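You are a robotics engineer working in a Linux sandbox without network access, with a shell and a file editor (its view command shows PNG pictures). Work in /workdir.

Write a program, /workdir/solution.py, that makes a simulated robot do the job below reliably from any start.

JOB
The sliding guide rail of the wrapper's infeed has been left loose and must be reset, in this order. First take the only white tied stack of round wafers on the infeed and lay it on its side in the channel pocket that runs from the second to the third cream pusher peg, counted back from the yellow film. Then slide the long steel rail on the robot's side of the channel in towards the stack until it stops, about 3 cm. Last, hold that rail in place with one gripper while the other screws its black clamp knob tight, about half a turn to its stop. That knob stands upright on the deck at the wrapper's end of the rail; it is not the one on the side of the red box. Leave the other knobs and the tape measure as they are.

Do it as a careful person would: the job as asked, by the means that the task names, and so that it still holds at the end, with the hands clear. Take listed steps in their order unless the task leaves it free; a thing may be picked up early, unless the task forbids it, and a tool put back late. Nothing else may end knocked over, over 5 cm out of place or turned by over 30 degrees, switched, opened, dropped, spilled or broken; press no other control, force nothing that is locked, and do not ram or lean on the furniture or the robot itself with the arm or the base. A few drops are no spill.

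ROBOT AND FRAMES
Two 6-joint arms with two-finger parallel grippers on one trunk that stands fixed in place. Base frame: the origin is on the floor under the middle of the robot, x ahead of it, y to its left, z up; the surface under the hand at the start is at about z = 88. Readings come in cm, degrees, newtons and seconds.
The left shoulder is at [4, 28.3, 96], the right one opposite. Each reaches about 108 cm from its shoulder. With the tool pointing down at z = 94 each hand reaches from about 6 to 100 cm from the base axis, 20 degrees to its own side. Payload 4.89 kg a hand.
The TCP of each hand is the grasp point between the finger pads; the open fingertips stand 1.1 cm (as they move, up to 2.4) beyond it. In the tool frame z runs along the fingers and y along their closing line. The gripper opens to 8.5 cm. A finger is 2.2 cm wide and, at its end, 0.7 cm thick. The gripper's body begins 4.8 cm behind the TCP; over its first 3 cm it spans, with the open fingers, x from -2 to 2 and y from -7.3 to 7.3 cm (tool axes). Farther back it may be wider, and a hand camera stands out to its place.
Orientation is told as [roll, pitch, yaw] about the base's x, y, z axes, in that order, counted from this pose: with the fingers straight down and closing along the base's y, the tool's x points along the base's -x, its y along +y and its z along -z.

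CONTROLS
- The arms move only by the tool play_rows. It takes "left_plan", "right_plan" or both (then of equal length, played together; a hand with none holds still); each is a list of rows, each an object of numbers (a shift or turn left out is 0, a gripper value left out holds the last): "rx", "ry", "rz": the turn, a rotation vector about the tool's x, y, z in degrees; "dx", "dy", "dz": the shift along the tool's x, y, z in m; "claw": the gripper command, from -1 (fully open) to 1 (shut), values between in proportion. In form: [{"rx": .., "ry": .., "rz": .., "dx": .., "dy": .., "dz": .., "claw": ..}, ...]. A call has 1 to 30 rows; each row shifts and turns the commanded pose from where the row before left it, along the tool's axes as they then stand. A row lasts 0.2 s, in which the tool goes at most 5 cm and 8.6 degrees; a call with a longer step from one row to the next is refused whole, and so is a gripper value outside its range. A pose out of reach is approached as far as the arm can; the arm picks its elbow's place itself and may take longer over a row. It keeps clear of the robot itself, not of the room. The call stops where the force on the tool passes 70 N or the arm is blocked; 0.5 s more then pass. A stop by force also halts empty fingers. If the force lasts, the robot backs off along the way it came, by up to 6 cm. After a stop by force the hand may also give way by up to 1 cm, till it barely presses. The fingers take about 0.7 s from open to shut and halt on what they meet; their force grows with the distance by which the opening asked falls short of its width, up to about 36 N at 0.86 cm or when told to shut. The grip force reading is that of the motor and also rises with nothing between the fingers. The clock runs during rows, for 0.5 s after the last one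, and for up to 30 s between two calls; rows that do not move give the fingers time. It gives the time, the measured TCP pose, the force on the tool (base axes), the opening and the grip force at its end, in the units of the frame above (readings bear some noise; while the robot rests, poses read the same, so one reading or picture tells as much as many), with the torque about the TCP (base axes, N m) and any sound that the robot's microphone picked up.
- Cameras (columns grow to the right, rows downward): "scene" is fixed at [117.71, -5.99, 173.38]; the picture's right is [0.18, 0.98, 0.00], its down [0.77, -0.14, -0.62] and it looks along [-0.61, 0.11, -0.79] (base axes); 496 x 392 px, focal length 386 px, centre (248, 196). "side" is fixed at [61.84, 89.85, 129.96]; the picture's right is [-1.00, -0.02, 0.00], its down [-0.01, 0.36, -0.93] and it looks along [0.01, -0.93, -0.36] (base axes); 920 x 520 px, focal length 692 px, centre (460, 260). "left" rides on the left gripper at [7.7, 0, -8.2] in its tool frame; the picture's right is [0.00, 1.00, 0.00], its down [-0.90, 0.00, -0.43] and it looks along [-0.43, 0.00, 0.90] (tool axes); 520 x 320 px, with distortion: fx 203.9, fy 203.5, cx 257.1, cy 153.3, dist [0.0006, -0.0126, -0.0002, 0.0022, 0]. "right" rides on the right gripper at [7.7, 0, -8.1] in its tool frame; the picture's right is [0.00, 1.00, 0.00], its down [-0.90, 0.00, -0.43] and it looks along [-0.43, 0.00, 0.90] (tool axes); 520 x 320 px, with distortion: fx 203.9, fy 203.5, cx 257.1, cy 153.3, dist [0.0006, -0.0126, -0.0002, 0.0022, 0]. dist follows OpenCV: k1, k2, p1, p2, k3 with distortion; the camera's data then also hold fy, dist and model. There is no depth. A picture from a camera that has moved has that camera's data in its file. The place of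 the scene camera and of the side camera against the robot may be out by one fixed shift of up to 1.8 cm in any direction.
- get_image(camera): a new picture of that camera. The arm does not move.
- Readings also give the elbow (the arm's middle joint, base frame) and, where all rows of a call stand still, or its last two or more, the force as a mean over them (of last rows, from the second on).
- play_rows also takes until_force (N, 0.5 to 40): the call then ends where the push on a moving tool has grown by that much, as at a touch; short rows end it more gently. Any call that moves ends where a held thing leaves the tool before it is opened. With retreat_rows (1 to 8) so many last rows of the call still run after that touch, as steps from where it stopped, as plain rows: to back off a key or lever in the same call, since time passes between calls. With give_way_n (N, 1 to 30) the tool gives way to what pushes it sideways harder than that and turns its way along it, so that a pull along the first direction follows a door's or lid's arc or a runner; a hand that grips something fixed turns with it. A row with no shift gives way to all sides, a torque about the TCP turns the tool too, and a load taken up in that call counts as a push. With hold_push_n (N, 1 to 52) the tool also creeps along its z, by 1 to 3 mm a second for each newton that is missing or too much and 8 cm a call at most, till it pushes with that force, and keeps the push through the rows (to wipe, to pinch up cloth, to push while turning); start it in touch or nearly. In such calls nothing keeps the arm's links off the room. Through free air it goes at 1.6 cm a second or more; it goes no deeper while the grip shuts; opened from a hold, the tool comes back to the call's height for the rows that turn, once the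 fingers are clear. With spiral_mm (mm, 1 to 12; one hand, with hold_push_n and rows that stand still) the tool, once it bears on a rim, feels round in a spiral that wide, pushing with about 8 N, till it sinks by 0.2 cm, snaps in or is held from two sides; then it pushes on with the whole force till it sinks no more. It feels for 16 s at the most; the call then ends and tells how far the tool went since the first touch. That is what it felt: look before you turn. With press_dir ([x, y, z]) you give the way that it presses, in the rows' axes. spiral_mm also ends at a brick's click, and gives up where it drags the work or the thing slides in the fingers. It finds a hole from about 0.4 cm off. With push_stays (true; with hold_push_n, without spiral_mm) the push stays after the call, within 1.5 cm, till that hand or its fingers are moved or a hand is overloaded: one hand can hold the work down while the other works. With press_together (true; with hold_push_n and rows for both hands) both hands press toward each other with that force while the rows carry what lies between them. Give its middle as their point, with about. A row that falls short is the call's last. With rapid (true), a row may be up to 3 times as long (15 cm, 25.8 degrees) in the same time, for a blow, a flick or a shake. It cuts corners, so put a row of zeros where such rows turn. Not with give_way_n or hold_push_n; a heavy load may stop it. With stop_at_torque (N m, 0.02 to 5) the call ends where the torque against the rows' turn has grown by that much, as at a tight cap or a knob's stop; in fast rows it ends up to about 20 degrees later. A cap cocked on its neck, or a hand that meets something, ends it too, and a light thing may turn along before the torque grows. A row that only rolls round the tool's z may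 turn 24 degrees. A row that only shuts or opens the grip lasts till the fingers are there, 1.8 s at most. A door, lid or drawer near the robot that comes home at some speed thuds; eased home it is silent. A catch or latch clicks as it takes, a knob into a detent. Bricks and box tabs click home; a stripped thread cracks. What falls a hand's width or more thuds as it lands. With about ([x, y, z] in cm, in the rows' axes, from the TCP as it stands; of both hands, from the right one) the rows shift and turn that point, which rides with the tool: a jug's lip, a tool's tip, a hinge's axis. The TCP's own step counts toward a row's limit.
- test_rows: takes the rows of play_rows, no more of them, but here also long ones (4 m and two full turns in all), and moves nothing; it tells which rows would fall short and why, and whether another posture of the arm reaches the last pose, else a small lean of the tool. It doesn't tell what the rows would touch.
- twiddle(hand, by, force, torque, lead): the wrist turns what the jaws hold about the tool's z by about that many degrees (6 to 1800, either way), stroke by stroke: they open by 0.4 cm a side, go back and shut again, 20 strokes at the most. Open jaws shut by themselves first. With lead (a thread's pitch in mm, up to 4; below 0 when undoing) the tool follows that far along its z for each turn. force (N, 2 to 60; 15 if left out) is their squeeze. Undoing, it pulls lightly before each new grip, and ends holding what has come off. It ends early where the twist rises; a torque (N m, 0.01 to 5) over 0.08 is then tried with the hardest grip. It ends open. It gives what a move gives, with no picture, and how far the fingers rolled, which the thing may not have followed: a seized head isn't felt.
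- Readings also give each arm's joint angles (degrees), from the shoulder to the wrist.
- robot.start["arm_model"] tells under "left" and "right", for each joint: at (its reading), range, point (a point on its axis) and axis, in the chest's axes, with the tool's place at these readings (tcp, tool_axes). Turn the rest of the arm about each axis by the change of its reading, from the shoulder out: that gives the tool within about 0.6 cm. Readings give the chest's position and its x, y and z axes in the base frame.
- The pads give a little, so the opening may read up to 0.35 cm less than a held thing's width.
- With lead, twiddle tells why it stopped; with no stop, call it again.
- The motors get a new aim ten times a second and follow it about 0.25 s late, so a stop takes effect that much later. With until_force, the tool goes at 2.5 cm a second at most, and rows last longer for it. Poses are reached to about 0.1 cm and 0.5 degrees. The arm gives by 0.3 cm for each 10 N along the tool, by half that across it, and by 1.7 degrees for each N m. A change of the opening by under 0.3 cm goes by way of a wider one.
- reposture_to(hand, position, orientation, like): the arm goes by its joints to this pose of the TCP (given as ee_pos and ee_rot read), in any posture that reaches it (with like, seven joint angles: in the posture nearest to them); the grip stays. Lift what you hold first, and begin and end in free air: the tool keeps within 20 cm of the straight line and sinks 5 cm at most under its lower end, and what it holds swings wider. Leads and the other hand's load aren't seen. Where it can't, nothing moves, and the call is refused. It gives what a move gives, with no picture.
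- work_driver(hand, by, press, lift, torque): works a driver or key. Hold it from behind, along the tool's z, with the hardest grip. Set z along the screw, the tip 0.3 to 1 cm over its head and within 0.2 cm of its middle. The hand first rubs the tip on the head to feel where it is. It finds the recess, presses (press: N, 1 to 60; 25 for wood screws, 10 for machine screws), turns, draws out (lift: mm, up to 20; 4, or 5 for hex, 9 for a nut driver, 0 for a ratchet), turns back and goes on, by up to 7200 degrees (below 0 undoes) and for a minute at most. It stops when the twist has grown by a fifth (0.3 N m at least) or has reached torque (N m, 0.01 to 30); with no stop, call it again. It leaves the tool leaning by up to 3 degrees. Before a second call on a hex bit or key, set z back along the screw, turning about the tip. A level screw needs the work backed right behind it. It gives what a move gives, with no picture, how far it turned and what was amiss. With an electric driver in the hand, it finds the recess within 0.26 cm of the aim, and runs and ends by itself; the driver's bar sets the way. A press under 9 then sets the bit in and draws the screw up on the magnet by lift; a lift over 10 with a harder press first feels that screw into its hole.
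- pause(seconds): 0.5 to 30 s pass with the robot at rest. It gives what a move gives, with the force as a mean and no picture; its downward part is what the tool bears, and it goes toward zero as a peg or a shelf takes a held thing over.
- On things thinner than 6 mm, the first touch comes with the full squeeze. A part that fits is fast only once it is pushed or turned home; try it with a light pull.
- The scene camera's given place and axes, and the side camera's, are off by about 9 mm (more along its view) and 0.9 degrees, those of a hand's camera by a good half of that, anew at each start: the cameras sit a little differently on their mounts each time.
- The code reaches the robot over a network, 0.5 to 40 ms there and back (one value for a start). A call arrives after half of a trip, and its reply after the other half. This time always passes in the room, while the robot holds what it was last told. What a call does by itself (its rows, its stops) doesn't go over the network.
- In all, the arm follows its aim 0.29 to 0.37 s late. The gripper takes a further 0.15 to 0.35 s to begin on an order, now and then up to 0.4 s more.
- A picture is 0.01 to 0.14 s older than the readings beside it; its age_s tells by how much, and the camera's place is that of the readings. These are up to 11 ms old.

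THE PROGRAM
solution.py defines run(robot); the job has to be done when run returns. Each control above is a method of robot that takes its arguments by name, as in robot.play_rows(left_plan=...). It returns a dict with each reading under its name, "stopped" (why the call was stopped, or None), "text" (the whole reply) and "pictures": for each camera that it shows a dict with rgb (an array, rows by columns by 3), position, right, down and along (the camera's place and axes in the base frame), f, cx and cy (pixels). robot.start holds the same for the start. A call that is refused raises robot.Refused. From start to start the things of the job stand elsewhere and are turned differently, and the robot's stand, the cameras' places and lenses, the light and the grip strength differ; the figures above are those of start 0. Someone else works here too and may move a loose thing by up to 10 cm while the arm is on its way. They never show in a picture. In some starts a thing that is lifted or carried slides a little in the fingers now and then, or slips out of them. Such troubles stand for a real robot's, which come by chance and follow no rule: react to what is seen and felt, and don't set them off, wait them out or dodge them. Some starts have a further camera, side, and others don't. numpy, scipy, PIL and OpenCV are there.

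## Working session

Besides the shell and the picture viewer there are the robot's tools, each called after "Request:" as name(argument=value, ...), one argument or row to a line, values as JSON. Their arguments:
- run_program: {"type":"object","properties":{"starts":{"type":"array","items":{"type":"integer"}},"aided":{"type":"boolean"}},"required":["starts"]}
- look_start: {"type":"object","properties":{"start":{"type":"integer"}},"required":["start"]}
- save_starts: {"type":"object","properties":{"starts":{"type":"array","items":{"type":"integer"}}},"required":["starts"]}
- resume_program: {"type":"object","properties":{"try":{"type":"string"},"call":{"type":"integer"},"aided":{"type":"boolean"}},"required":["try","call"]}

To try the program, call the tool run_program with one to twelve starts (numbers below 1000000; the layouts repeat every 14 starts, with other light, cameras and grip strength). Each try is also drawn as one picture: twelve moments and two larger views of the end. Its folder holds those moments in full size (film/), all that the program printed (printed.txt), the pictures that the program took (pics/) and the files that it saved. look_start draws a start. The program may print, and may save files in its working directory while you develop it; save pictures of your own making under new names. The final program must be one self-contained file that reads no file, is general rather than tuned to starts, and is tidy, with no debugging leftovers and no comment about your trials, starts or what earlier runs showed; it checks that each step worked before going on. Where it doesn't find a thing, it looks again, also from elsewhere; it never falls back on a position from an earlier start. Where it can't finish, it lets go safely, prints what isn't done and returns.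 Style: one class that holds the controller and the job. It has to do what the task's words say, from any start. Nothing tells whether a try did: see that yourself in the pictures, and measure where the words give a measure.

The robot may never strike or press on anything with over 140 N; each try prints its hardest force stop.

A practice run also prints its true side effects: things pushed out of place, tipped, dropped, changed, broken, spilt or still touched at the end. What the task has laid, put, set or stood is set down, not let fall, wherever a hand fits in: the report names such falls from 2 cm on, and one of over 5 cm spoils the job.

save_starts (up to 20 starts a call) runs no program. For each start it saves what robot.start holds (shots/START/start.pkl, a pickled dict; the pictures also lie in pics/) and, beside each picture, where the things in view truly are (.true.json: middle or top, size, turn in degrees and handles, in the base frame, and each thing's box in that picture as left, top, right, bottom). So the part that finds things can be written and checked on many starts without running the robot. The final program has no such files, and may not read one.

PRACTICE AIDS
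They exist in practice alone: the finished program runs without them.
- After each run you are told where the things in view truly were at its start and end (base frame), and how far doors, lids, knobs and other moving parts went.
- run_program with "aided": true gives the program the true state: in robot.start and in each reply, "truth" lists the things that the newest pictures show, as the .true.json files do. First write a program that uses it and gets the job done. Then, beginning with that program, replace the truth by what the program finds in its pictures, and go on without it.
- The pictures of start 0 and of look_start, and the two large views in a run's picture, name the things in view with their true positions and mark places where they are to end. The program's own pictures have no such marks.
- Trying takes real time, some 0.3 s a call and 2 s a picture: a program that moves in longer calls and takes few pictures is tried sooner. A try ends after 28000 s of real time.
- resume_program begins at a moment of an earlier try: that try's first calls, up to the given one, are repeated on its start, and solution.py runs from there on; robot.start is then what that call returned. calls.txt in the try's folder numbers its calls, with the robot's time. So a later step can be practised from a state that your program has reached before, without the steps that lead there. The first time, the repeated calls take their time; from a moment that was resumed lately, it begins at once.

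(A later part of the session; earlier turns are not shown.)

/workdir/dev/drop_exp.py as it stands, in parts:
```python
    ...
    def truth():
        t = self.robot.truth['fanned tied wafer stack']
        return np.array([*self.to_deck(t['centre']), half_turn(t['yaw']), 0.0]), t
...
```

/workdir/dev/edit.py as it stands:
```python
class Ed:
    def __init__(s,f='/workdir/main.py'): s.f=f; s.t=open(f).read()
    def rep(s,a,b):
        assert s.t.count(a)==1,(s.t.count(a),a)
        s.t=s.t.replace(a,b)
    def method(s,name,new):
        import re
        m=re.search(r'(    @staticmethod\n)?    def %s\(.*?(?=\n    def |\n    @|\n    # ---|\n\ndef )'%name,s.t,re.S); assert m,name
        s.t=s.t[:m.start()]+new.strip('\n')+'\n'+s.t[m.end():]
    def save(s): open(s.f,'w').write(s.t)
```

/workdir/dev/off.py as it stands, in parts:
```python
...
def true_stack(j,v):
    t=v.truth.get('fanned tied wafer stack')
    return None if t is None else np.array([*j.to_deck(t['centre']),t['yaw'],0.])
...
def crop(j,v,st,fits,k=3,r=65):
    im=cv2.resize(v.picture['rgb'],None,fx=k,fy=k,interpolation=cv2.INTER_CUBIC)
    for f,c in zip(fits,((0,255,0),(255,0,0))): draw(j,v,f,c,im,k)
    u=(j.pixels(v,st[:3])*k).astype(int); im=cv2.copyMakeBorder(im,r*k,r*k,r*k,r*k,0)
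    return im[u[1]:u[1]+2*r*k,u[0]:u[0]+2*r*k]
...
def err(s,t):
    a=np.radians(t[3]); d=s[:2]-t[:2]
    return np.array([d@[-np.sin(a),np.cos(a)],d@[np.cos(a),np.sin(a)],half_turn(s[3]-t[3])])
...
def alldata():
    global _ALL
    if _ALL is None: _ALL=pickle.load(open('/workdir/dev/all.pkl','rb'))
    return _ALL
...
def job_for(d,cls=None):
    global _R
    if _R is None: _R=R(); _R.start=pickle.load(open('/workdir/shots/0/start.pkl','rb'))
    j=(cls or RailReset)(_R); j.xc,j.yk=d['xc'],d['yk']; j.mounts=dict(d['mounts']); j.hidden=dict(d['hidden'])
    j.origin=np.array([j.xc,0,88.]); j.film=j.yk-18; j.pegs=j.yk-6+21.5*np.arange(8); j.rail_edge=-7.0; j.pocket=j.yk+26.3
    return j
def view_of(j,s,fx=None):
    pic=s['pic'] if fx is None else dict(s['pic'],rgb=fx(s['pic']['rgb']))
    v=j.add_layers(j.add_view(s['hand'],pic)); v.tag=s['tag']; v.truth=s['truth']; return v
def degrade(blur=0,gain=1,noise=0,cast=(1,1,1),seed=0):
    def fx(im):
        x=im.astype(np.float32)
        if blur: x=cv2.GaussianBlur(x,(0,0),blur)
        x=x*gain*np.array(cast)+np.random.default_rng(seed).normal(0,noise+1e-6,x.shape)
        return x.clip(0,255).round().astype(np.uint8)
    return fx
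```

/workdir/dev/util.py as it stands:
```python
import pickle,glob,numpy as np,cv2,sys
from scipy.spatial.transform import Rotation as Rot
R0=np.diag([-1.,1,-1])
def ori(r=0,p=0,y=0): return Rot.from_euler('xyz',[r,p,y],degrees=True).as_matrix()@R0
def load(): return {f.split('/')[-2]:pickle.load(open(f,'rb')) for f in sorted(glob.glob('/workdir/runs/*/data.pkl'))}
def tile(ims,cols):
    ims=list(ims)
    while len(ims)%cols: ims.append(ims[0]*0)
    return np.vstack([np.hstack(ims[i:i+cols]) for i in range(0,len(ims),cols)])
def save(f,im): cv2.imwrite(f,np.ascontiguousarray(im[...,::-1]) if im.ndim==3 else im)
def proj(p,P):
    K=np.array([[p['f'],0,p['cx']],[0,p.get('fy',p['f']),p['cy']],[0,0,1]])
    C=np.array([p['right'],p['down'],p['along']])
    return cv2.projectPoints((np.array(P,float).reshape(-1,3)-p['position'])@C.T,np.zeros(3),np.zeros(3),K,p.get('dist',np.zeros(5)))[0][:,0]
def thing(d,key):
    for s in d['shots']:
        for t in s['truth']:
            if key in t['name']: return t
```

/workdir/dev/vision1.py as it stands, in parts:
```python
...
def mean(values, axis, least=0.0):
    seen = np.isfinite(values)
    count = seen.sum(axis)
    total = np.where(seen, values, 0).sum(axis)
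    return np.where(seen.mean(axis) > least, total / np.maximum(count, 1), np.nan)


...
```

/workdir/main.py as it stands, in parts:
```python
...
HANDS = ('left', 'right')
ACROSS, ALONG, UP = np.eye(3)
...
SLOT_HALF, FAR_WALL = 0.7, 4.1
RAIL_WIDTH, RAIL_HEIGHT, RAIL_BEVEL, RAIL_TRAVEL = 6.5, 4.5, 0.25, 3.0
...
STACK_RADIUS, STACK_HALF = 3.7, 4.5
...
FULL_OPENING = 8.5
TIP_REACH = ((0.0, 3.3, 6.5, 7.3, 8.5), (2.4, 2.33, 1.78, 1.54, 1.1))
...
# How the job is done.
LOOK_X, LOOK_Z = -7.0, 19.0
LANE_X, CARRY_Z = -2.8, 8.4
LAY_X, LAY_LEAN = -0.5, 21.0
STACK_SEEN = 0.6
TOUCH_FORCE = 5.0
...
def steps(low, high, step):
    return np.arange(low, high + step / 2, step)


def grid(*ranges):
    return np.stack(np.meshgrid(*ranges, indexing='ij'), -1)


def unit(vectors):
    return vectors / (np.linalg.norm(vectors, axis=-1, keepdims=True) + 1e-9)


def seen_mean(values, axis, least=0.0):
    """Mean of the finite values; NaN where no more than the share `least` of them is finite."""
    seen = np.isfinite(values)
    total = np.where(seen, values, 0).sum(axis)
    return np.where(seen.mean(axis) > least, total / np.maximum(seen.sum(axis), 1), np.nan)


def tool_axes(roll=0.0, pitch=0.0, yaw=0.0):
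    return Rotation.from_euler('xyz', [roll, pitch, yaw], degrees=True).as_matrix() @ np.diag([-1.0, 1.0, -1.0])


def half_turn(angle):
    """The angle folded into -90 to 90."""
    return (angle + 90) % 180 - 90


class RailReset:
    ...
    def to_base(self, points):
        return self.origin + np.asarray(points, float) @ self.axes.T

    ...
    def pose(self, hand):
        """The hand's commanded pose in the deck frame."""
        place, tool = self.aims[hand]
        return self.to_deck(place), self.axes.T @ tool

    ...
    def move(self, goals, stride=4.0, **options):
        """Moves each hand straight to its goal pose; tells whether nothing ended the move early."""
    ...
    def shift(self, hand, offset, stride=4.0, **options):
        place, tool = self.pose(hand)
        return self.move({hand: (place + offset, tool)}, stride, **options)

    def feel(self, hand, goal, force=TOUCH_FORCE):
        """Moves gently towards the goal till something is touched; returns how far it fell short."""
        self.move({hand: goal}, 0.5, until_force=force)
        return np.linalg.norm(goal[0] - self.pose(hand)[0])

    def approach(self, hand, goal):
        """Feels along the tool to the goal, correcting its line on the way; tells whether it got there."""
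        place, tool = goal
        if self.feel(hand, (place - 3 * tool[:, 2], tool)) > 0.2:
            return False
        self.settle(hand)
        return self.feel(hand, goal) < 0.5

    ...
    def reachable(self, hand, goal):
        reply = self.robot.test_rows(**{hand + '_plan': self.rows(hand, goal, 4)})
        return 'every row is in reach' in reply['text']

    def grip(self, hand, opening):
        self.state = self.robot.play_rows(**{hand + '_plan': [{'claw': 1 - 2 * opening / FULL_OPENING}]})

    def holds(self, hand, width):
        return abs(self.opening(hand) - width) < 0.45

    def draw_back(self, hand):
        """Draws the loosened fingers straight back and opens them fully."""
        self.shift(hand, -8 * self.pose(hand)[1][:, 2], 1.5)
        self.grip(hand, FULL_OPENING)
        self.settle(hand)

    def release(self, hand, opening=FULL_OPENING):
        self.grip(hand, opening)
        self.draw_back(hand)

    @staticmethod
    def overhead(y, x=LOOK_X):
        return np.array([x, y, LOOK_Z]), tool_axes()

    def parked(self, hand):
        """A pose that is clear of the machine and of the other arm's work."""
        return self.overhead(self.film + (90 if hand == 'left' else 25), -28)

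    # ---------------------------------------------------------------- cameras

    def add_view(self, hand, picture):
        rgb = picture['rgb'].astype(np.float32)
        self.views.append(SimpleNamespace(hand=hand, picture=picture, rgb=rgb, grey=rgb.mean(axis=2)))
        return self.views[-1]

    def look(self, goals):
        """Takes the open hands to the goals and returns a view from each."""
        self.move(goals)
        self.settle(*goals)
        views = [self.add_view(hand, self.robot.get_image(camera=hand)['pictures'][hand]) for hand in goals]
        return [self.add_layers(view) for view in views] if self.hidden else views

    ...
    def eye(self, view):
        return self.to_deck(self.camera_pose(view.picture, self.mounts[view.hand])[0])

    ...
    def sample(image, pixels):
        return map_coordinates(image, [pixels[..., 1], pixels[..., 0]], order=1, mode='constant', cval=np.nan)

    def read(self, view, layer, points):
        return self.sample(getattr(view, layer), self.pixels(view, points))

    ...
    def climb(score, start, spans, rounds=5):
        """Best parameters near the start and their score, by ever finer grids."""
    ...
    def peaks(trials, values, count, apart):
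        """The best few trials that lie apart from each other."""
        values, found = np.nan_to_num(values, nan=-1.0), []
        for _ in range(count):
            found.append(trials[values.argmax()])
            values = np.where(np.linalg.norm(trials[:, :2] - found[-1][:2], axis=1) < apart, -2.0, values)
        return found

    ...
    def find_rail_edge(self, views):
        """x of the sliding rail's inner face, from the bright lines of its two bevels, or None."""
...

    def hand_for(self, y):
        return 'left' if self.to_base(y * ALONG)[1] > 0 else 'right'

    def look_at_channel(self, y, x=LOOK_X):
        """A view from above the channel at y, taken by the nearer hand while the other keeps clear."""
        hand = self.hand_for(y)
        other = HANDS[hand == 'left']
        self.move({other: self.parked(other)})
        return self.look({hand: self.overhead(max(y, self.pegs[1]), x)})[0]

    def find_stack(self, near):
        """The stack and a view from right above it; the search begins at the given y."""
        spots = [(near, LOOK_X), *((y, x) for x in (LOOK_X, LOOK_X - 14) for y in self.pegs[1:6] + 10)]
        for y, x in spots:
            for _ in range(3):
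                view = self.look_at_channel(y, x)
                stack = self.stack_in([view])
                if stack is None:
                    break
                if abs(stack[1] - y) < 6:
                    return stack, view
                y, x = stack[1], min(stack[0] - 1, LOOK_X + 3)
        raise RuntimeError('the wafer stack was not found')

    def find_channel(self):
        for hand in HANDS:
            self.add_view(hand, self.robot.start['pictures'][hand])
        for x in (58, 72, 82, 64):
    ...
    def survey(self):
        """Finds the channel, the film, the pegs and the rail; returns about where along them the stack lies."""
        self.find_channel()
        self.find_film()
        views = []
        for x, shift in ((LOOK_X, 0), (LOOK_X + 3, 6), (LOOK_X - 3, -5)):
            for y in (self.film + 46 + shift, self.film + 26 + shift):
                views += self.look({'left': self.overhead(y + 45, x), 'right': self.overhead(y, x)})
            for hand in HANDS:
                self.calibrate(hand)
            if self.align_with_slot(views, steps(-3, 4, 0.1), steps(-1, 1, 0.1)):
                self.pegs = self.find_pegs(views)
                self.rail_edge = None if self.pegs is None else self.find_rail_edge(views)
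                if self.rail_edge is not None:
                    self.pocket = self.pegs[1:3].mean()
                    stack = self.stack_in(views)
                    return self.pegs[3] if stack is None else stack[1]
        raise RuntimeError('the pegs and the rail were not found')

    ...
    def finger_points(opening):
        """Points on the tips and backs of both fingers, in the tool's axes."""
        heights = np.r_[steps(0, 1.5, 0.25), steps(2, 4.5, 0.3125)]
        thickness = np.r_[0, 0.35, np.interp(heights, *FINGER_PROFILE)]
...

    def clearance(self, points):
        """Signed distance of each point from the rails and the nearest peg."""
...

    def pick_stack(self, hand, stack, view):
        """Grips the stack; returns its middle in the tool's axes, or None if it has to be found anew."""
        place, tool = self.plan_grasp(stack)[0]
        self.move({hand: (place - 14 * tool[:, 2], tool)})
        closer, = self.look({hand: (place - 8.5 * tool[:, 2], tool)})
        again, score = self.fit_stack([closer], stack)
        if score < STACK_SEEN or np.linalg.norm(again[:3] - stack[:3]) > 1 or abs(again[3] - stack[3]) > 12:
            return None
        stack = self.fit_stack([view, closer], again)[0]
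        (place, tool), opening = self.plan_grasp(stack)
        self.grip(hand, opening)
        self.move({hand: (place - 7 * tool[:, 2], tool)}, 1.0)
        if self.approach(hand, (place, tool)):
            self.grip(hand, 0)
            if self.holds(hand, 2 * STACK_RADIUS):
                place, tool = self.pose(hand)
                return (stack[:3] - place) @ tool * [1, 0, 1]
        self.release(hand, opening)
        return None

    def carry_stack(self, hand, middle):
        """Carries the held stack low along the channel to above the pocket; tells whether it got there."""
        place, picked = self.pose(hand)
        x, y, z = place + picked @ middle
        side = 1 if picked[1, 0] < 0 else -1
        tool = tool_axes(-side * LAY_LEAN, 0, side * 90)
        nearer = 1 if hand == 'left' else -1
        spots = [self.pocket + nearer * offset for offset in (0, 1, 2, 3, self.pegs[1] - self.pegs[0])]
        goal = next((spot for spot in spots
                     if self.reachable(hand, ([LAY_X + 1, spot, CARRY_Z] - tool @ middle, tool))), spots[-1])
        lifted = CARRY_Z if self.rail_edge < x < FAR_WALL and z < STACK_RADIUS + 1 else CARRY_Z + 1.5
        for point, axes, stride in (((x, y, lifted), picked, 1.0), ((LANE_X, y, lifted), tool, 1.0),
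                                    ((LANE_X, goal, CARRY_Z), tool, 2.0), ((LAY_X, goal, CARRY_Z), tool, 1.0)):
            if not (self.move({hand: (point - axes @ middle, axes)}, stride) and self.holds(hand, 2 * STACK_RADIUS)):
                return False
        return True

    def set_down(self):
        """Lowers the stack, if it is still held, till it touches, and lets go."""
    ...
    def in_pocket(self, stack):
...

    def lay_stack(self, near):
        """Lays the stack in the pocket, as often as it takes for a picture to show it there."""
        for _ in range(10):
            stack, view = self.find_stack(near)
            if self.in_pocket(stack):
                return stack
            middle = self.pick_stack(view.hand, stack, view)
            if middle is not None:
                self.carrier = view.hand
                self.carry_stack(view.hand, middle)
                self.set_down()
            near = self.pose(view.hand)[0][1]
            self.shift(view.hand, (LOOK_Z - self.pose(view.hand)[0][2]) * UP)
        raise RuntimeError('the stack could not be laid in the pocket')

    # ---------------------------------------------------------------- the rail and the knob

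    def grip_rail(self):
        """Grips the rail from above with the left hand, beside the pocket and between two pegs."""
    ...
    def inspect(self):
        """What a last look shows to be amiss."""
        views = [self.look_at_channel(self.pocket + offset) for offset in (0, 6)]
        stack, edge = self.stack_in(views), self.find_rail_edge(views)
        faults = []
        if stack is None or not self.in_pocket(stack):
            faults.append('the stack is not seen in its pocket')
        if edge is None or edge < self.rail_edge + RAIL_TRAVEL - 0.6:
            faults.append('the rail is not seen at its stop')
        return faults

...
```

```bash
cd /workdir && python - <<'E'
import sys; sys.path.insert(0,'dev')
from edit import Ed
e=Ed()
e.method('plan_grasp','''
    def plan_grasp(self, stack):
        """The pose and opening that reach best round the stack while clear of the rails and pegs.

        The fingers close across the stack's axis; a steep stack is taken askew, near its upper end.
        """
        lying = Rotation.from_euler('yz', stack[[4, 3]], degrees=True).as_matrix()
        skew = stack[4] - np.clip(stack[4], -MOST_PITCH, MOST_PITCH)
        trials = grid(steps(-2, 2, 1.0), steps(-0.3, 0.3, 0.1), steps(0.4, 1.2, 0.1)).reshape(-1, 3)
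        along, aside, depth = trials.T
        on_axis = stack[:3] + np.outer(along - 2.3 * np.sin(np.radians(skew)), lying[:, 0])
        offsets = trials * [0, 1, 1] - np.interp(2 * STACK_RADIUS, *TIP_REACH) * UP
        best = -np.inf, None, None
        for opening in (FULL_OPENING, 8.2, 7.9):
            fingers = np.vstack([self.finger_points(opening), self.finger_points(2 * STACK_RADIUS)])
            slack = opening / 2 - STACK_RADIUS - abs(aside)
            for lean in steps(-27, 27, 3):
                tool = lying @ Rotation.from_euler('x', lean, degrees=True).as_matrix() @ tool_axes(pitch=-skew)
                places = on_axis + offsets @ tool.T
                room = self.clearance(places[:, None] + fingers @ tool.T).min(axis=1)
                merit = (4 * np.minimum(room, 0.22) + 1.5 * np.minimum(room, 0.35) + 0.3 * np.minimum(room, 0.8)
                         + 2 * np.minimum(slack, 0.2) + slack + 1.5 * np.minimum(depth, 0.7) + 0.5 * depth
                         - 0.04 * abs(along) - 0.002 * abs(lean) + 0.4 * min(tool[0, 2], 0.2))
                if merit.max() > best[0]:
                    best = merit.max(), (places[merit.argmax()], tool), opening
        return best[1:]
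''')
e.rep("LAY_X, LAY_LEAN = -0.5, 21.0\n","LAY_X, LAY_LEAN = -0.5, 21.0\nMOST_PITCH = 20.0\n")
e.save()
E
cat > /tmp/s.py <<'E'
import sys,time; sys.path.insert(0,'/workdir/dev')
from off import *
j=job_for(alldata()[0]); p=j.pegs[3]
C=[[x,p+10,3.7,y,0] for x,y in ((0.2,90),(0,90),(-.5,90),(-1,90),(-1.5,90),(-2,90),(-2.7,90),(-3.3,90),(-1.6,81),(-1.8,-81),(-.9,-71),(-1.5,57),(-1.6,46),(-1.3,5))]
C+=[[-1.3,p+4.1,3.7,5,0],[0,p+4.9,3.7,90,0],[-3.3,p+2.5,5.3,83,36],[-3.3,p-2.5,5.2,86,-44],[-2.8,p+7,3.4,0,-90],[0,p+5,3.4,0,-90],[-10,p,8.2,90,0]]
for s in C:
    s=np.array(s,float); t0=time.time(); (pl,t),o=j.plan_grasp(s)
    F=np.vstack([j.finger_points(o),j.finger_points(7.4)])
    print(s-[0,p,0,0,0],'off',(pl-s[:3])@t+[0,0,1.5],'rpy',Rotation.from_matrix(t@np.diag([-1,1,-1])).as_euler('xyz',degrees=True).round(),o,'room %.2f'%j.clearance(pl+F@t.T).min(),'toward %.2f'%t[0,2],'%.1fs'%(time.time()-t0))
E
python /tmp/s.py
```

```text
[ 0.2 10.   3.7 90.   0. ] off [ 0.  -0.   0.4] rpy [-21.   0.  90.] 8.5 room 0.28 toward 0.36 2.7s
[ 0.  10.   3.7 90.   0. ] off [ 0.  -0.   0.5] rpy [-21.   0.  90.] 8.5 room 0.23 toward 0.36 2.6s
[-0.5 10.   3.7 90.   0. ] off [ 0.  -0.   0.7] rpy [-21.   0.  90.] 8.5 room 0.26 toward 0.36 2.8s
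[-1.  10.   3.7 90.   0. ] off [0.  0.  1.1] rpy [-15.   0.  90.] 8.2 room 0.22 toward 0.26 2.6s
[-1.5 10.   3.7 90.   0. ] off [0.  0.  1.2] rpy [ 0.  0. 90.] 7.9 room 0.25 toward 0.00 2.6s
[-2.  10.   3.7 90.   0. ] off [-0.  -0.   1.1] rpy [18.  0. 90.] 7.9 room 0.29 toward -0.31 2.4s
[-2.7 10.   3.7 90.   0. ] off [-0.   0.   0.6] rpy [21.  0. 90.] 8.5 room 0.22 toward -0.36 2.5s
[-3.3 10.   3.7 90.   0. ] off [-0.  -0.1  0.4] rpy [21.  0. 90.] 8.5 room 0.23 toward -0.36 2.4s
[-1.6 10.   3.7 81.   0. ] off [2. 0. 1.] rpy [15.  0. 81.] 7.9 room 0.27 toward -0.26 2.4s
[ -1.8  10.    3.7 -81.    0. ] off [ 0.  -0.   0.8] rpy [-12.   0. -81.] 7.9 room 0.25 toward -0.21 2.4s
[ -0.9  10.    3.7 -71.    0. ] off [-1.  -0.1  0.8] rpy [ 18.   0. -71.] 8.5 room 0.22 toward 0.29 2.7s
[-1.5 10.   3.7 57.   0. ] off [-1.  -0.   1.1] rpy [-18.   0.  57.] 8.5 room 0.33 toward 0.26 2.6s
[-1.6 10.   3.7 46.   0. ] off [-0.   0.   1.2] rpy [-3.  0. 46.] 8.5 room 0.61 toward 0.04 2.5s
[-1.3 10.   3.7  5.   0. ] off [0.  0.  1.2] rpy [0. 0. 5.] 8.5 room 3.82 toward 0.00 2.2s
[-1.3  4.1  3.7  5.   0. ] off [2.  0.  1.2] rpy [0. 0. 5.] 8.5 room 1.31 toward 0.00 2.5s
[ 0.   4.9  3.7 90.   0. ] off [ 0.  -0.   0.5] rpy [-21.   0.  90.] 8.5 room 0.23 toward 0.36 2.3s
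[-3.3  2.5  5.3 83.  36. ] off [2.53 0.   0.47] rpy [ 0. 20. 83.] 8.5 room 0.84 toward -0.04 2.6s
[ -3.3  -2.5   5.2  86.  -44. ] off [-2.68  0.    0.  ] rpy [ -5. -20.  83.] 8.5 room 0.91 toward 0.12 2.3s
[ -2.8   7.    3.4   0.  -90. ] off [-0.74  0.   -0.83] rpy [  0. -20.   0.] 8.5 room 2.45 toward 0.34 2.4s
[  0.    5.    3.4   0.  -90. ] off [-0.74 -0.   -0.83] rpy [ -0. -20. -18.] 8.5 room 0.88 toward 0.33 2.5s
[-10.    0.    8.2  90.    0. ] off [0.  0.  1.2] rpy [-12.   0.  90.] 8.5 room 1.70 toward 0.21 2.4s
```

```bash
cd /workdir && python - <<'E'
import sys; sys.path.insert(0,'dev')
from edit import Ed
e=Ed()
e.method('stack_score','''
    def stack_score(self, views, stacks):
        """How well each stack fits the views: ribs across its axis, edges round it, a plain upper end."""
        yaw, pitch = np.radians(stacks[:, 3:]).T
        axis = np.stack([np.cos(yaw) * np.cos(pitch), np.sin(yaw) * np.cos(pitch), -np.sin(pitch)], -1)[:, None, None]
        centre = stacks[:, None, None, :3]
        along = np.linspace(-0.9, 0.9, 11)[:, None, None] * STACK_HALF * axis
        both, sweep = np.array([[-1], [1]]), np.radians(np.linspace(-57, 57, 7))[:, None]
        ends, circle = both[:, None] * axis, np.radians(np.arange(0, 360, 20))[:, None]
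        upper_end = centre + STACK_HALF * axis * np.sign(axis[..., 2:])

        def stripes(view, points, direction):
            """How clearly the picture is striped along the lines that the points form in that direction."""
            pixels = self.pixels(view, points)
            tangent = unit(np.gradient(pixels, axis=direction)) @ [1, -1j]
            return -seen_mean((self.sample(view.ribs, pixels) * tangent ** 2).real, (1, 2))

        def contrast(view, points, out):
            step = self.read(view, 'level', points - 0.2 * out) - self.read(view, 'level', points + 0.2 * out)
            return np.tanh(step / 0.2)

        scores = []
        for view in views:
            sight = self.eye(view) - centre
            side = unit(np.cross(axis, sight))
            front = np.cross(side, axis)
            arc = centre + STACK_RADIUS * (np.cos(sweep) * front + np.sin(sweep) * side)
            graze = np.minimum(STACK_RADIUS / (sight * front).sum(axis=-1, keepdims=True), 1)
            out = graze * front + np.sqrt(1 - graze ** 2) * both * side
            flanks = centre + along + STACK_RADIUS * out
            body = (0.4 * seen_mean(self.read(view, 'wafer', arc + along), (1, 2), 0.7)
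                    + 0.4 * stripes(view, arc + along, 2))
            edges = (0.3 * stripes(view, flanks, 1) + 0.3 * stripes(view, flanks + 0.3 * out, 1)
                     + 0.2 * seen_mean(abs(seen_mean(contrast(view, flanks, out), 1)), 1)
                     + 0.15 * seen_mean(contrast(view, arc + STACK_HALF * ends, ends), (1, 2)))
            spokes = np.cos(circle) * front + np.sin(circle) * side
            face = self.read(view, 'level', upper_end + np.array([1.6, 2.9])[:, None, None] * spokes)
            rough = abs(face - seen_mean(face, (1, 2))[:, None, None]).clip(0, 0.2)
            face = (1.3 * seen_mean(contrast(view, upper_end + STACK_RADIUS * spokes, 1.7 * spokes), (1, 2), 0.6)
                    - 2.5 * seen_mean(rough, (1, 2)))
            share = (axis[..., 2] * (unit(self.eye(view) - upper_end) * axis).sum(axis=-1)).clip(0)[:, 0, 0]
            scores.append((1 - share) * (body + edges * (body / 0.25).clip(0, 1)) + share * np.nan_to_num(face))
        return seen_mean(np.array(scores), 0)
''')
e.method('fit_stack','''
    def fit_stack(self, views, guess):
        """The stack near the guess and its score; one that lies flat or stands upright keeps doing so."""
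        flat, upright = guess[2] == STACK_RADIUS, guess[4] == UPRIGHT
        spans = [0.8, 0.8, 0, 8, 0] if flat else [0.8, 0.8, 1, 0, 0] if upright else [0.8, 0.8, 1, 8, 12]
        return self.climb(lambda stacks: self.stack_score(views, stacks), guess, spans)

    def ribbed_spots(self, views):
        """The two places on the infeed that look most like wafers."""
        spots = grid(steps(-30, 12, 1.0), steps(self.film + 5, self.film + 150, 1.0), [6.5]).reshape(-1, 3)
        patch = spots[:, None] + grid(steps(-2, 2, 1.0), steps(-2, 2, 1.0), [0]).reshape(-1, 3)
        texture = seen_mean(np.array([seen_mean(self.read(view, 'wafer', patch), 1, 0.7) for view in views]), 0)
        return self.peaks(spots, texture, 2, 5.0)
''')
e.method('stack_in','''
    def stack_in(self, views, spots):
        """The likeliest stack near the spots or upright in the channel, and its score."""
        def best_of(trials):
            trials = np.reshape(trials, (-1, 5))
            return self.fit_stack(views, trials[np.nan_to_num(self.stack_score(views, trials)).argmax()])

        def lying(height, pitches):
            return [grid(x + steps(-3.5, 3.5, 0.7), y + steps(-3, 3, 1.0), [height], steps(-90, 78, 12), pitches)
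                    for x, y, *_ in spots]

        flat = best_of(lying(STACK_RADIUS, [0]))
        if flat[1] > 1.5 * STACK_SEEN:
            return flat
        standing = grid(steps(-3.5, 0.5, 0.5), self.eye(views[0])[1] + steps(-30, 30, 0.5), [3.5, 4.5], [0], [UPRIGHT])
        others = [best_of(standing), best_of(lying(STACK_RADIUS + 1.6, [-35, 35])),
                  best_of(lying(STACK_RADIUS + RAIL_HEIGHT, [0]))]
        clearly = [(stack, score) for stack, score in others
                   if score > flat[1] + 0.08 and (stack[2] > STACK_RADIUS + 0.6 or stack[4] == UPRIGHT)]
        return max([flat, *clearly], key=lambda fit: fit[1])
''')
e.rep("MOST_PITCH = 20.0\n","MOST_PITCH, UPRIGHT = 20.0, -90.0\n")
e.save()
E
cat > dev/evstack.py <<'E'
import sys,time; sys.path.insert(0,'/workdir/dev')
from off import *
from multiprocessing import Pool
def kind(t,s): return 'flat' if abs(s[2]-3.7)<.15 and not (t['tilt']>60 and s[2]>3.85) else 'up' if t['tilt']>70 and s[2]<4.7 else 'prop'
def cases(pats,lo='009'):
    for i,d in enumerate(alldata()):
        if d['n']<lo: continue
        c=0
        for k,s in enumerate(d['shots']):
            if any(s['tag'].endswith(p) for p in pats):
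                c+=1
                if c<=(6 if d['n']=='009_start15' else 99): yield i,k
def one(a):
    (i,k),blur=a; d=alldata()[i]; j=job_for(d); v=view_of(j,d['shots'][k],degrade(blur,noise=2) if blur else None)
    t=true_stack(j,v); t0=time.time(); st,sc=j.stack_in([v],j.ribbed_spots([v]))
    e=j.eye(v)
    return dict(n=d['n'],k=k,eye=e,t=t,kind=None if t is None else kind(v.truth['fanned tied wafer stack'],t),st=st,sc=sc,dt=time.time()-t0)
if __name__=='__main__':
    blur=float(sys.argv[1]); C=list(cases(sys.argv[2:])); alldata()
    with Pool(2) as P: res=P.map(one,[(c,blur) for c in C],1)
    pickle.dump(res,open('/tmp/evstack_%s.pkl'%sys.argv[1],'wb'))
E
export OMP_NUM_THREADS=1; time python dev/evstack.py 0 shots/look look_at_channel/look 2>&1 | tail -3
cat > dev/showstack.py <<'E'
import sys; sys.path.insert(0,'/workdir/dev')
from off import *
res=pickle.load(open('/tmp/evstack_%s.pkl'%sys.argv[1],'rb'))
G={}
for r in res:
    t,st=r['t'],r['st']; low='low' if r['eye'][2]<24 else 'high'
    if t is None or abs(t[1]-r['eye'][1])>16: G.setdefault((low,'far','hit' if t is not None and np.linalg.norm(t[:2]-st[:2])<4 else 'false'),[]).append([r['sc'],0,0,0,0]); continue
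    k='flat' if st[2]==3.7 else 'up' if st[4]==-90 else 'prop'
    e=err(st,t)
    if k!=r['kind'] or np.linalg.norm(t[:2]-st[:2])>1.5: print('BAD',r['n'],r['k'],low,r['kind'],t[:4],'got',st,'%.2f'%r['sc'],'dy %.0f'%(t[1]-r['eye'][1]))
    else: G.setdefault((low,k),[]).append([r['sc'],*e,st[2]-t[2]])
for k,v in sorted(G.items()):
    v=np.array(v); print(k,len(v),'score min/med/max %.2f %.2f %.2f'%(v[:,0].min(),np.median(v[:,0]),v[:,0].max()),'err mean',v[:,1:].mean(0),'max',abs(v[:,1:]).max(0))
print('time',np.mean([r['dt'] for r in res]),max(r['dt'] for r in res))
E
python dev/showstack.py 0
```

```text
BAD 009_start15 17 high up [   0.    18.5    3.9 -116. ] got [ 3.6  19.65  5.93  4.25 44.  ] 0.85 dy 4
BAD 010_start20 16 high prop [ -3.4  20.9   5.3 -97. ] got [ -2.62  22.     3.7  -82.     0.  ] 0.92 dy -8
BAD 010_start20 18 low prop [ -3.4  20.9   5.3 -97. ] got [-1.72 21.5   3.7   1.25  0.  ] 0.81 dy 0
BAD 010_start22 20 high prop [ -3.4  26.2   5.2 -94. ] got [ -2.3   26.95   3.7  -73.5    0.  ] 0.84 dy 5
BAD 010_start22 22 low prop [ -3.4  26.2   5.2 -94. ] got [ -2.17  27.08   3.7  -78.     0.  ] 0.80 dy 1
BAD 010_start22 23 low prop [ -3.4  26.2   5.2 -94. ] got [-3.3  24.53  5.89 75.   22.25] 0.88 dy 1
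BAD 010_start23 15 high prop [ -3.3  21.7   5.1 -96. ] got [ -2.8   21.97   3.7  -86.25   0.  ] 0.81 dy 4
BAD 010_start23 17 low prop [ -3.3  21.7   5.1 -96. ] got [ -2.67  22.45   3.7  -85.     0.  ] 0.74 dy 0
BAD 010_start23 18 low prop [ -3.3  21.7   5.1 -96. ] got [ -1.25  22.7    3.7  -80.5    0.  ] 0.80 dy -0
BAD 010_start24 18 low up [ -2.7  25.6   3.9 113. ] got [ -1.02  25.02   2.72   0.   -90.  ] 0.86 dy -1
('high', 'far', 'false') 2 score min/med/max 0.18 0.38 0.58 err mean [0. 0. 0. 0.] max [0. 0. 0. 0.]
('high', 'far', 'hit') 1 score min/med/max 0.81 0.81 0.81 err mean [0. 0. 0. 0.] max [0. 0. 0. 0.]
('high', 'flat') 43 score min/med/max 0.55 1.00 1.17 err mean [ 0.05 -0.03  0.03  0.05] max [0.5  0.76 6.   0.1 ]
('high', 'prop') 3 score min/med/max 0.97 0.98 1.03 err mean [-0.01 -0.34  3.17 -0.04] max [0.11 0.69 5.5  0.27]
('high', 'up') 10 score min/med/max 0.92 1.02 1.08 err mean [ 0.31 -0.45 12.2  -0.98] max [ 1.01  1.13 89.    1.59]
('low', 'flat') 22 score min/med/max 0.86 0.96 1.20 err mean [-0.01  0.02  0.56  0.03] max [0.54 0.3  6.5  0.1 ]
('low', 'prop') 1 score min/med/max 0.97 0.97 0.97 err mean [ 0.21 -0.35  5.75 -0.44] max [0.21 0.35 5.75 0.44]
('low', 'up') 9 score min/med/max 0.73 0.93 0.97 err mean [ 0.35 -0.24  6.11 -0.75] max [ 1.28  0.78 89.    1.12]
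time 3.8608521943045133 9.557404279708862
real	3m19.453s
user	5m55.631s
sys	0m33.255s
```

```bash
cd /workdir && cat > /tmp/s.py <<'E'
import sys; sys.path.insert(0,'/workdir/dev')
from off import *
rows=[]
for d in alldata():
    if d['n'] in ['010_start%d'%k for k in (20,22,23,21,24,26,29)]:
        j=job_for(d); vs=[view_of(j,s) for s in d['shots'][-4:]]; t=true_stack(j,vs[0])
        if t[2]>5: g=np.array([*t[:3],half_turn(t[3]),38.])
        else: g=np.array([*t[:3],0,-90.])
        a,s=j.fit_stack(vs,g); a,s=j.fit_stack(vs,a)
        print(d['n'],t[:4],'fit',a,'%.2f'%s,'per view',np.array([j.stack_score([v],a[None])[0] for v in vs]),'flat',np.array([j.fit_stack([v],np.array([a[0]+1,a[1]+.8,3.7,a[3]+10,0]))[1] for v in vs]))
        rows.append(np.vstack([crop(j,v,t,[a],k=2,r=56) for v in vs]))
cv2.imwrite('/tmp/m.png',np.hstack(rows)[...,::-1])
E
python /tmp/s.py
```

```text
010_start20 [ -3.4  20.9   5.3 -97. ] fit [-3.3  20.82  5.11 85.75 22.62] 0.93 per view [0.84 1.1  0.95 0.84] flat [0.88 0.95 0.79 0.73]
010_start21 [ -2.8  11.1   3.9 -91. ] fit [ -2.42  11.47   3.4    0.   -90.  ] 0.86 per view [0.82 0.86 0.94 0.82] flat [0.12 0.38 0.35 0.47]
010_start22 [ -3.4  26.2   5.2 -94. ] fit [-3.1  26.58  4.98 90.   16.25] 0.90 per view [0.83 0.97 0.89 0.9 ] flat [0.86 0.93 0.8  0.8 ]
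010_start23 [ -3.3  21.7   5.1 -96. ] fit [-3.27 21.93  4.85 89.5  14.75] 0.85 per view [0.77 0.92 0.92 0.82] flat [0.8  0.85 0.74 0.8 ]
010_start24 [ -2.7  25.6   3.9 113. ] fit [ -2.03  25.2    3.4    0.   -90.  ] 0.83 per view [0.97 0.67 0.88 0.8 ] flat [0.3  0.13 0.25 0.45]
010_start26 [  -3.1    4.2    4.5 -102. ] fit [ -3.2    4.05   3.84   0.   -90.  ] 0.97 per view [1.03 1.01 0.91 0.91] flat [0.2  0.42 0.31 0.3 ]
010_start29 [ -2.9  15.6   3.9 -77. ] fit [ -3.03  15.93   3.68   0.   -90.  ] 0.89 per view [0.93 0.9  0.85 0.86] flat [0.39 0.34 0.38 0.49]
```

View /tmp/m.png

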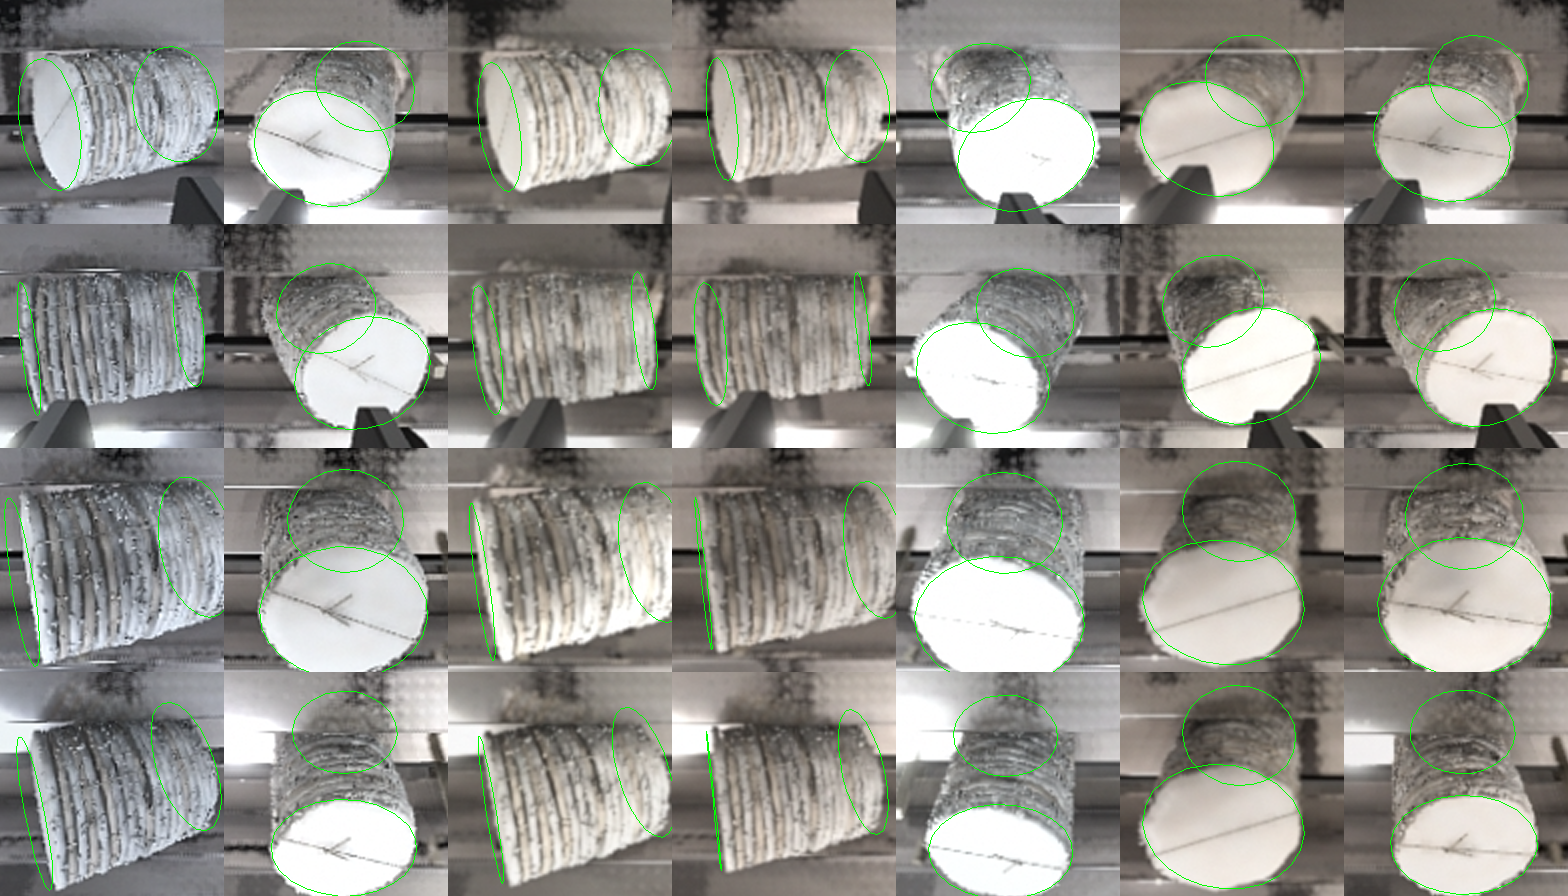

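```bash
cd /workdir && python - <<'E'
import sys; sys.path.insert(0,'dev')
from edit import Ed
e=Ed()
e.method('climb','''
    @staticmethod
    def climb(score, start, spans, rounds=5):
        """Best parameters near the start and their score, by ever finer grids."""
        best, spans = np.array(start, float), np.array(spans, float)
        offsets = np.linspace(-1, 1, 5 if np.count_nonzero(spans) < 4 else 3)
        for _ in range(rounds):
            trials = best + grid(*[span * offsets if span else [0] for span in spans]).reshape(-1, len(best))
            values = np.nan_to_num(score(trials), nan=-1.0)
            best, spans = trials[values.argmax()], spans / 2
        return best, values.max()
''')
e.method('stack_in','''
    def stack_in(self, views, spots):
        """The likeliest stack near the spots or upright in the channel, and its score; flat if in doubt."""
        def best_of(trials):
            trials = np.reshape(trials, (-1, 5))
            return self.fit_stack(views, trials[np.nan_to_num(self.stack_score(views, trials)).argmax()])

        def lying(height, pitches):
            return [grid(x + steps(-2.8, 2.8, 0.7), y + steps(-3, 3, 1.0), [height], steps(-90, 78, 12), pitches)
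                    for x, y, *_ in spots]

        flat = best_of(lying(STACK_RADIUS, [0]))
        ys = self.eye(views[0])[1] + steps(-20, 20, 0.5)
        others = (best_of(grid(steps(-3.5, 0.5, 0.5), ys, [STACK_HALF - 0.8], [0], [UPRIGHT])),
                  best_of(lying(STACK_RADIUS + 1.5, [-22, 22])), best_of(lying(STACK_RADIUS + RAIL_HEIGHT, [0])))
        clearly = [(stack, score) for stack, score in others
                   if score > flat[1] + 0.05 and (stack[2] > STACK_RADIUS + 0.7 or stack[4] == UPRIGHT)]
        return max([flat, *clearly], key=lambda fit: fit[1])
''')
e.method('look_at_channel','''
    def hand_over(self, y):
        """The hand that serves the channel at y; the other is taken out of its way."""
        hand, other = HANDS if self.to_base(y * ALONG)[1] > 0 else HANDS[::-1]
        self.move({other: self.parked(other)})
        return hand

    def look_closely(self, stack):
        """Two low views of the stack's place, far enough apart to tell its height."""
        y = max(stack[1], self.pegs[1])
        hand, x = self.hand_over(y), min(stack[0] - 1, LOOK_X + 4)
        self.move({hand: self.overhead(y, x)})
        return [self.look({hand: (np.array([x, y + offset, CLOSE_Z]), tool_axes())})[0] for offset in (-4, 4)]
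''')
e.rep('''    def hand_for(self, y):
        return 'left' if self.to_base(y * ALONG)[1] > 0 else 'right'

''','')
e.method('find_stack','''
    def find_stack(self, near):
        """The stack and close views of it; the search begins at the given y."""
        places = [(near, LOOK_X), *((y, x) for x in (LOOK_X, LOOK_X - 14) for y in self.pegs[1:6] + 10)]
        for y, x in places:
            y = max(y, self.pegs[1])
            views = self.look({self.hand_over(y): self.overhead(y, x)})
            stack, score = self.stack_in(views, self.ribbed_spots(views))
            for _ in range(2 if score > STACK_SEEN / 2 else 0):
                views, guess = self.look_closely(stack), stack
                stack, score = self.stack_in(views, [guess])
                if score < STACK_SEEN:
                    break
                if np.linalg.norm(stack[:2] - guess[:2]) < 2.5:
                    return stack, views
        raise RuntimeError('the wafer stack was not found')
''')
e.rep('''                    stack = self.stack_in(views)
                    return self.pegs[3] if stack is None else stack[1]
''','''                    return self.ribbed_spots(views)[0][1]
''')
e.rep("LOOK_X, LOOK_Z = -7.0, 19.0","LOOK_X, LOOK_Z, CLOSE_Z = -7.0, 19.0, 15.0")
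e.method('pick_stack','''
    def pick_stack(self, hand, stack, views):
        """Grips the stack; returns it as last seen, or None if it has to be found anew."""
        place, tool = self.plan_grasp(stack)[0]
        if self.reachable(hand, (place, tool)):
            self.move({hand: (place - 14 * tool[:, 2], tool)})
            closer, = self.look({hand: (place - 8.5 * tool[:, 2], tool)})
            again, score = self.fit_stack([closer], stack)
            if score < STACK_SEEN or np.linalg.norm(again[:2] - stack[:2]) > 1.2 or abs(again[3] - stack[3]) > 12:
                return None
            stack = self.fit_stack([*views, closer, closer], stack)[0]
            (place, tool), opening = self.plan_grasp(stack)
            self.grip(hand, opening)
            self.move({hand: (place - 7 * tool[:, 2], tool)}, 1.0)
            if self.approach(hand, (place, tool)):
                self.grip(hand, 0)
                if self.holds(hand, 2 * STACK_RADIUS):
                    return stack
            self.release(hand, opening)
        if stack[2] == STACK_RADIUS and self.rail_edge < stack[0] < -0.8 and abs(stack[3]) > 65:
            self.roll_to_slot(hand, stack)
        return None

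    def roll_to_slot(self, hand, stack):
        """Pushes a stack that lies along the sliding rail over to the slot, where the fingers have more room."""
        place, tool = np.array([stack[0] - STACK_RADIUS - 3, stack[1], RAIL_HEIGHT + 2.5]), tool_axes()
        self.move({hand: (place + 8 * UP, tool)})
        self.grip(hand, STACK_HALF)
        if self.feel(hand, (place, tool)) < 0.5:
            self.feel(hand, (place * [0, 1, 1] - (STACK_RADIUS + 1.1) * ACROSS, tool), 2 * TOUCH_FORCE)
            self.shift(hand, -ACROSS)
        self.draw_back(hand)
''')
e.method('carry_stack','''
    def path_to_pocket(self, hand, stack, middle):
        """Places of the held stack, tool axes and strides that take it low along the channel to the pocket."""
        x, y, z = stack[:3]
        side = 1 if stack[3] > 0 else -1
        picked, tool = self.pose(hand)[1], tool_axes(-side * LAY_LEAN, 0, side * 90)
        nearer = 1 if hand == 'left' else -1
        spots = [self.pocket + nearer * offset for offset in (0, 1, 2, 3, self.pegs[1] - self.pegs[0])]
        goal = next((spot for spot in spots
                     if self.reachable(hand, ([LAY_X + 1, spot, CARRY_Z] - tool @ middle, tool))), spots[-1])
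        lifted = CARRY_Z if self.rail_edge < x < FAR_WALL and z < STACK_RADIUS + 2 else CARRY_Z + 1.5
        return (((x, y, lifted), picked, 1.0), ((LANE_X, y, lifted), tool, 1.0),
                ((LANE_X, goal, CARRY_Z), tool, 2.0), ((LAY_X, goal, CARRY_Z), tool, 1.0))

    def path_to_level(self, hand, stack):
        """The same for a stack that stood or leant: it is turned onto its side between the nearest pegs."""
        side = 1 if (hand == 'left' if stack[4] == UPRIGHT else stack[3] > 0) else -1
        picked = self.pose(hand)[1]
        turned = Rotation.from_euler('z', side * 90 - stack[3], degrees=True).as_matrix() @ picked
        level = tool_axes(-side * 8, np.clip(-self.skew(stack), -25, 55), side * 90)
        gaps = (self.pegs[1:-1] + self.pegs[2:]) / 2
        free = (self.rail_edge + FAR_WALL) / 2 + 0.3, gaps[abs(gaps - stack[1]).argmin()], stack[2] + 3
        return (stack[:3] + 3 * UP, picked, 1.0), (free, turned, 1.0), (free, level, 1.0)

    def carry_stack(self, hand, stack):
        """Carries the held stack for as long as it stays in the fingers and meets nothing."""
        place, tool = self.pose(hand)
        middle = (stack[:3] - place) @ tool * [1, 0, 1]
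        path = self.path_to_level(hand, stack) if self.skew(stack) else self.path_to_pocket(hand, stack, middle)
        for point, axes, stride in path:
            if not (self.move({hand: (point - axes @ middle, axes)}, stride) and self.holds(hand, 2 * STACK_RADIUS)):
                return
''')
e.rep('''    def plan_grasp(self, stack):''','''    @staticmethod
    def skew(stack):
        """By how much the stack is steeper than the hand will follow."""
        return stack[4] - np.clip(stack[4], -MOST_PITCH, MOST_PITCH)

    def plan_grasp(self, stack):''')
e.rep("skew = stack[4] - np.clip(stack[4], -MOST_PITCH, MOST_PITCH)\n        trials","skew = self.skew(stack)\n        trials")
e.method('lay_stack','''
    def lay_stack(self, near):
        """Lays the stack in the pocket, as often as it takes for pictures to show it there."""
        for _ in range(16):
            stack, views = self.find_stack(near)
            if self.in_pocket(stack):
                return
            hand = views[0].hand
            stack = self.pick_stack(hand, stack, views)
            if stack is not None:
                self.carrier = hand
                self.carry_stack(hand, stack)
                self.set_down()
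            place = self.pose(hand)[0]
            self.shift(hand, (LOOK_Z - place[2]) * UP)
            near = place[1]
        raise RuntimeError('the stack could not be laid in the pocket')
''')
e.rep('''        views = [self.look_at_channel(self.pocket + offset) for offset in (0, 6)]
        stack, edge = self.stack_in(views), self.find_rail_edge(views)
        faults = []
        if stack is None or not self.in_pocket(stack):''','''        hand = self.hand_over(self.pocket)
        views = [self.look({hand: self.overhead(self.pocket + offset)})[0] for offset in (0, 6)]
        stack, edge = self.find_stack(self.pocket)[0], self.find_rail_edge(views)
        faults = []
        if not self.in_pocket(stack):''')
e.save()
E
grep -n "half_turn" main.py
```

```text
74:def half_turn(angle):
702:                and abs(half_turn(stack[3] - 90)) < 10)
```

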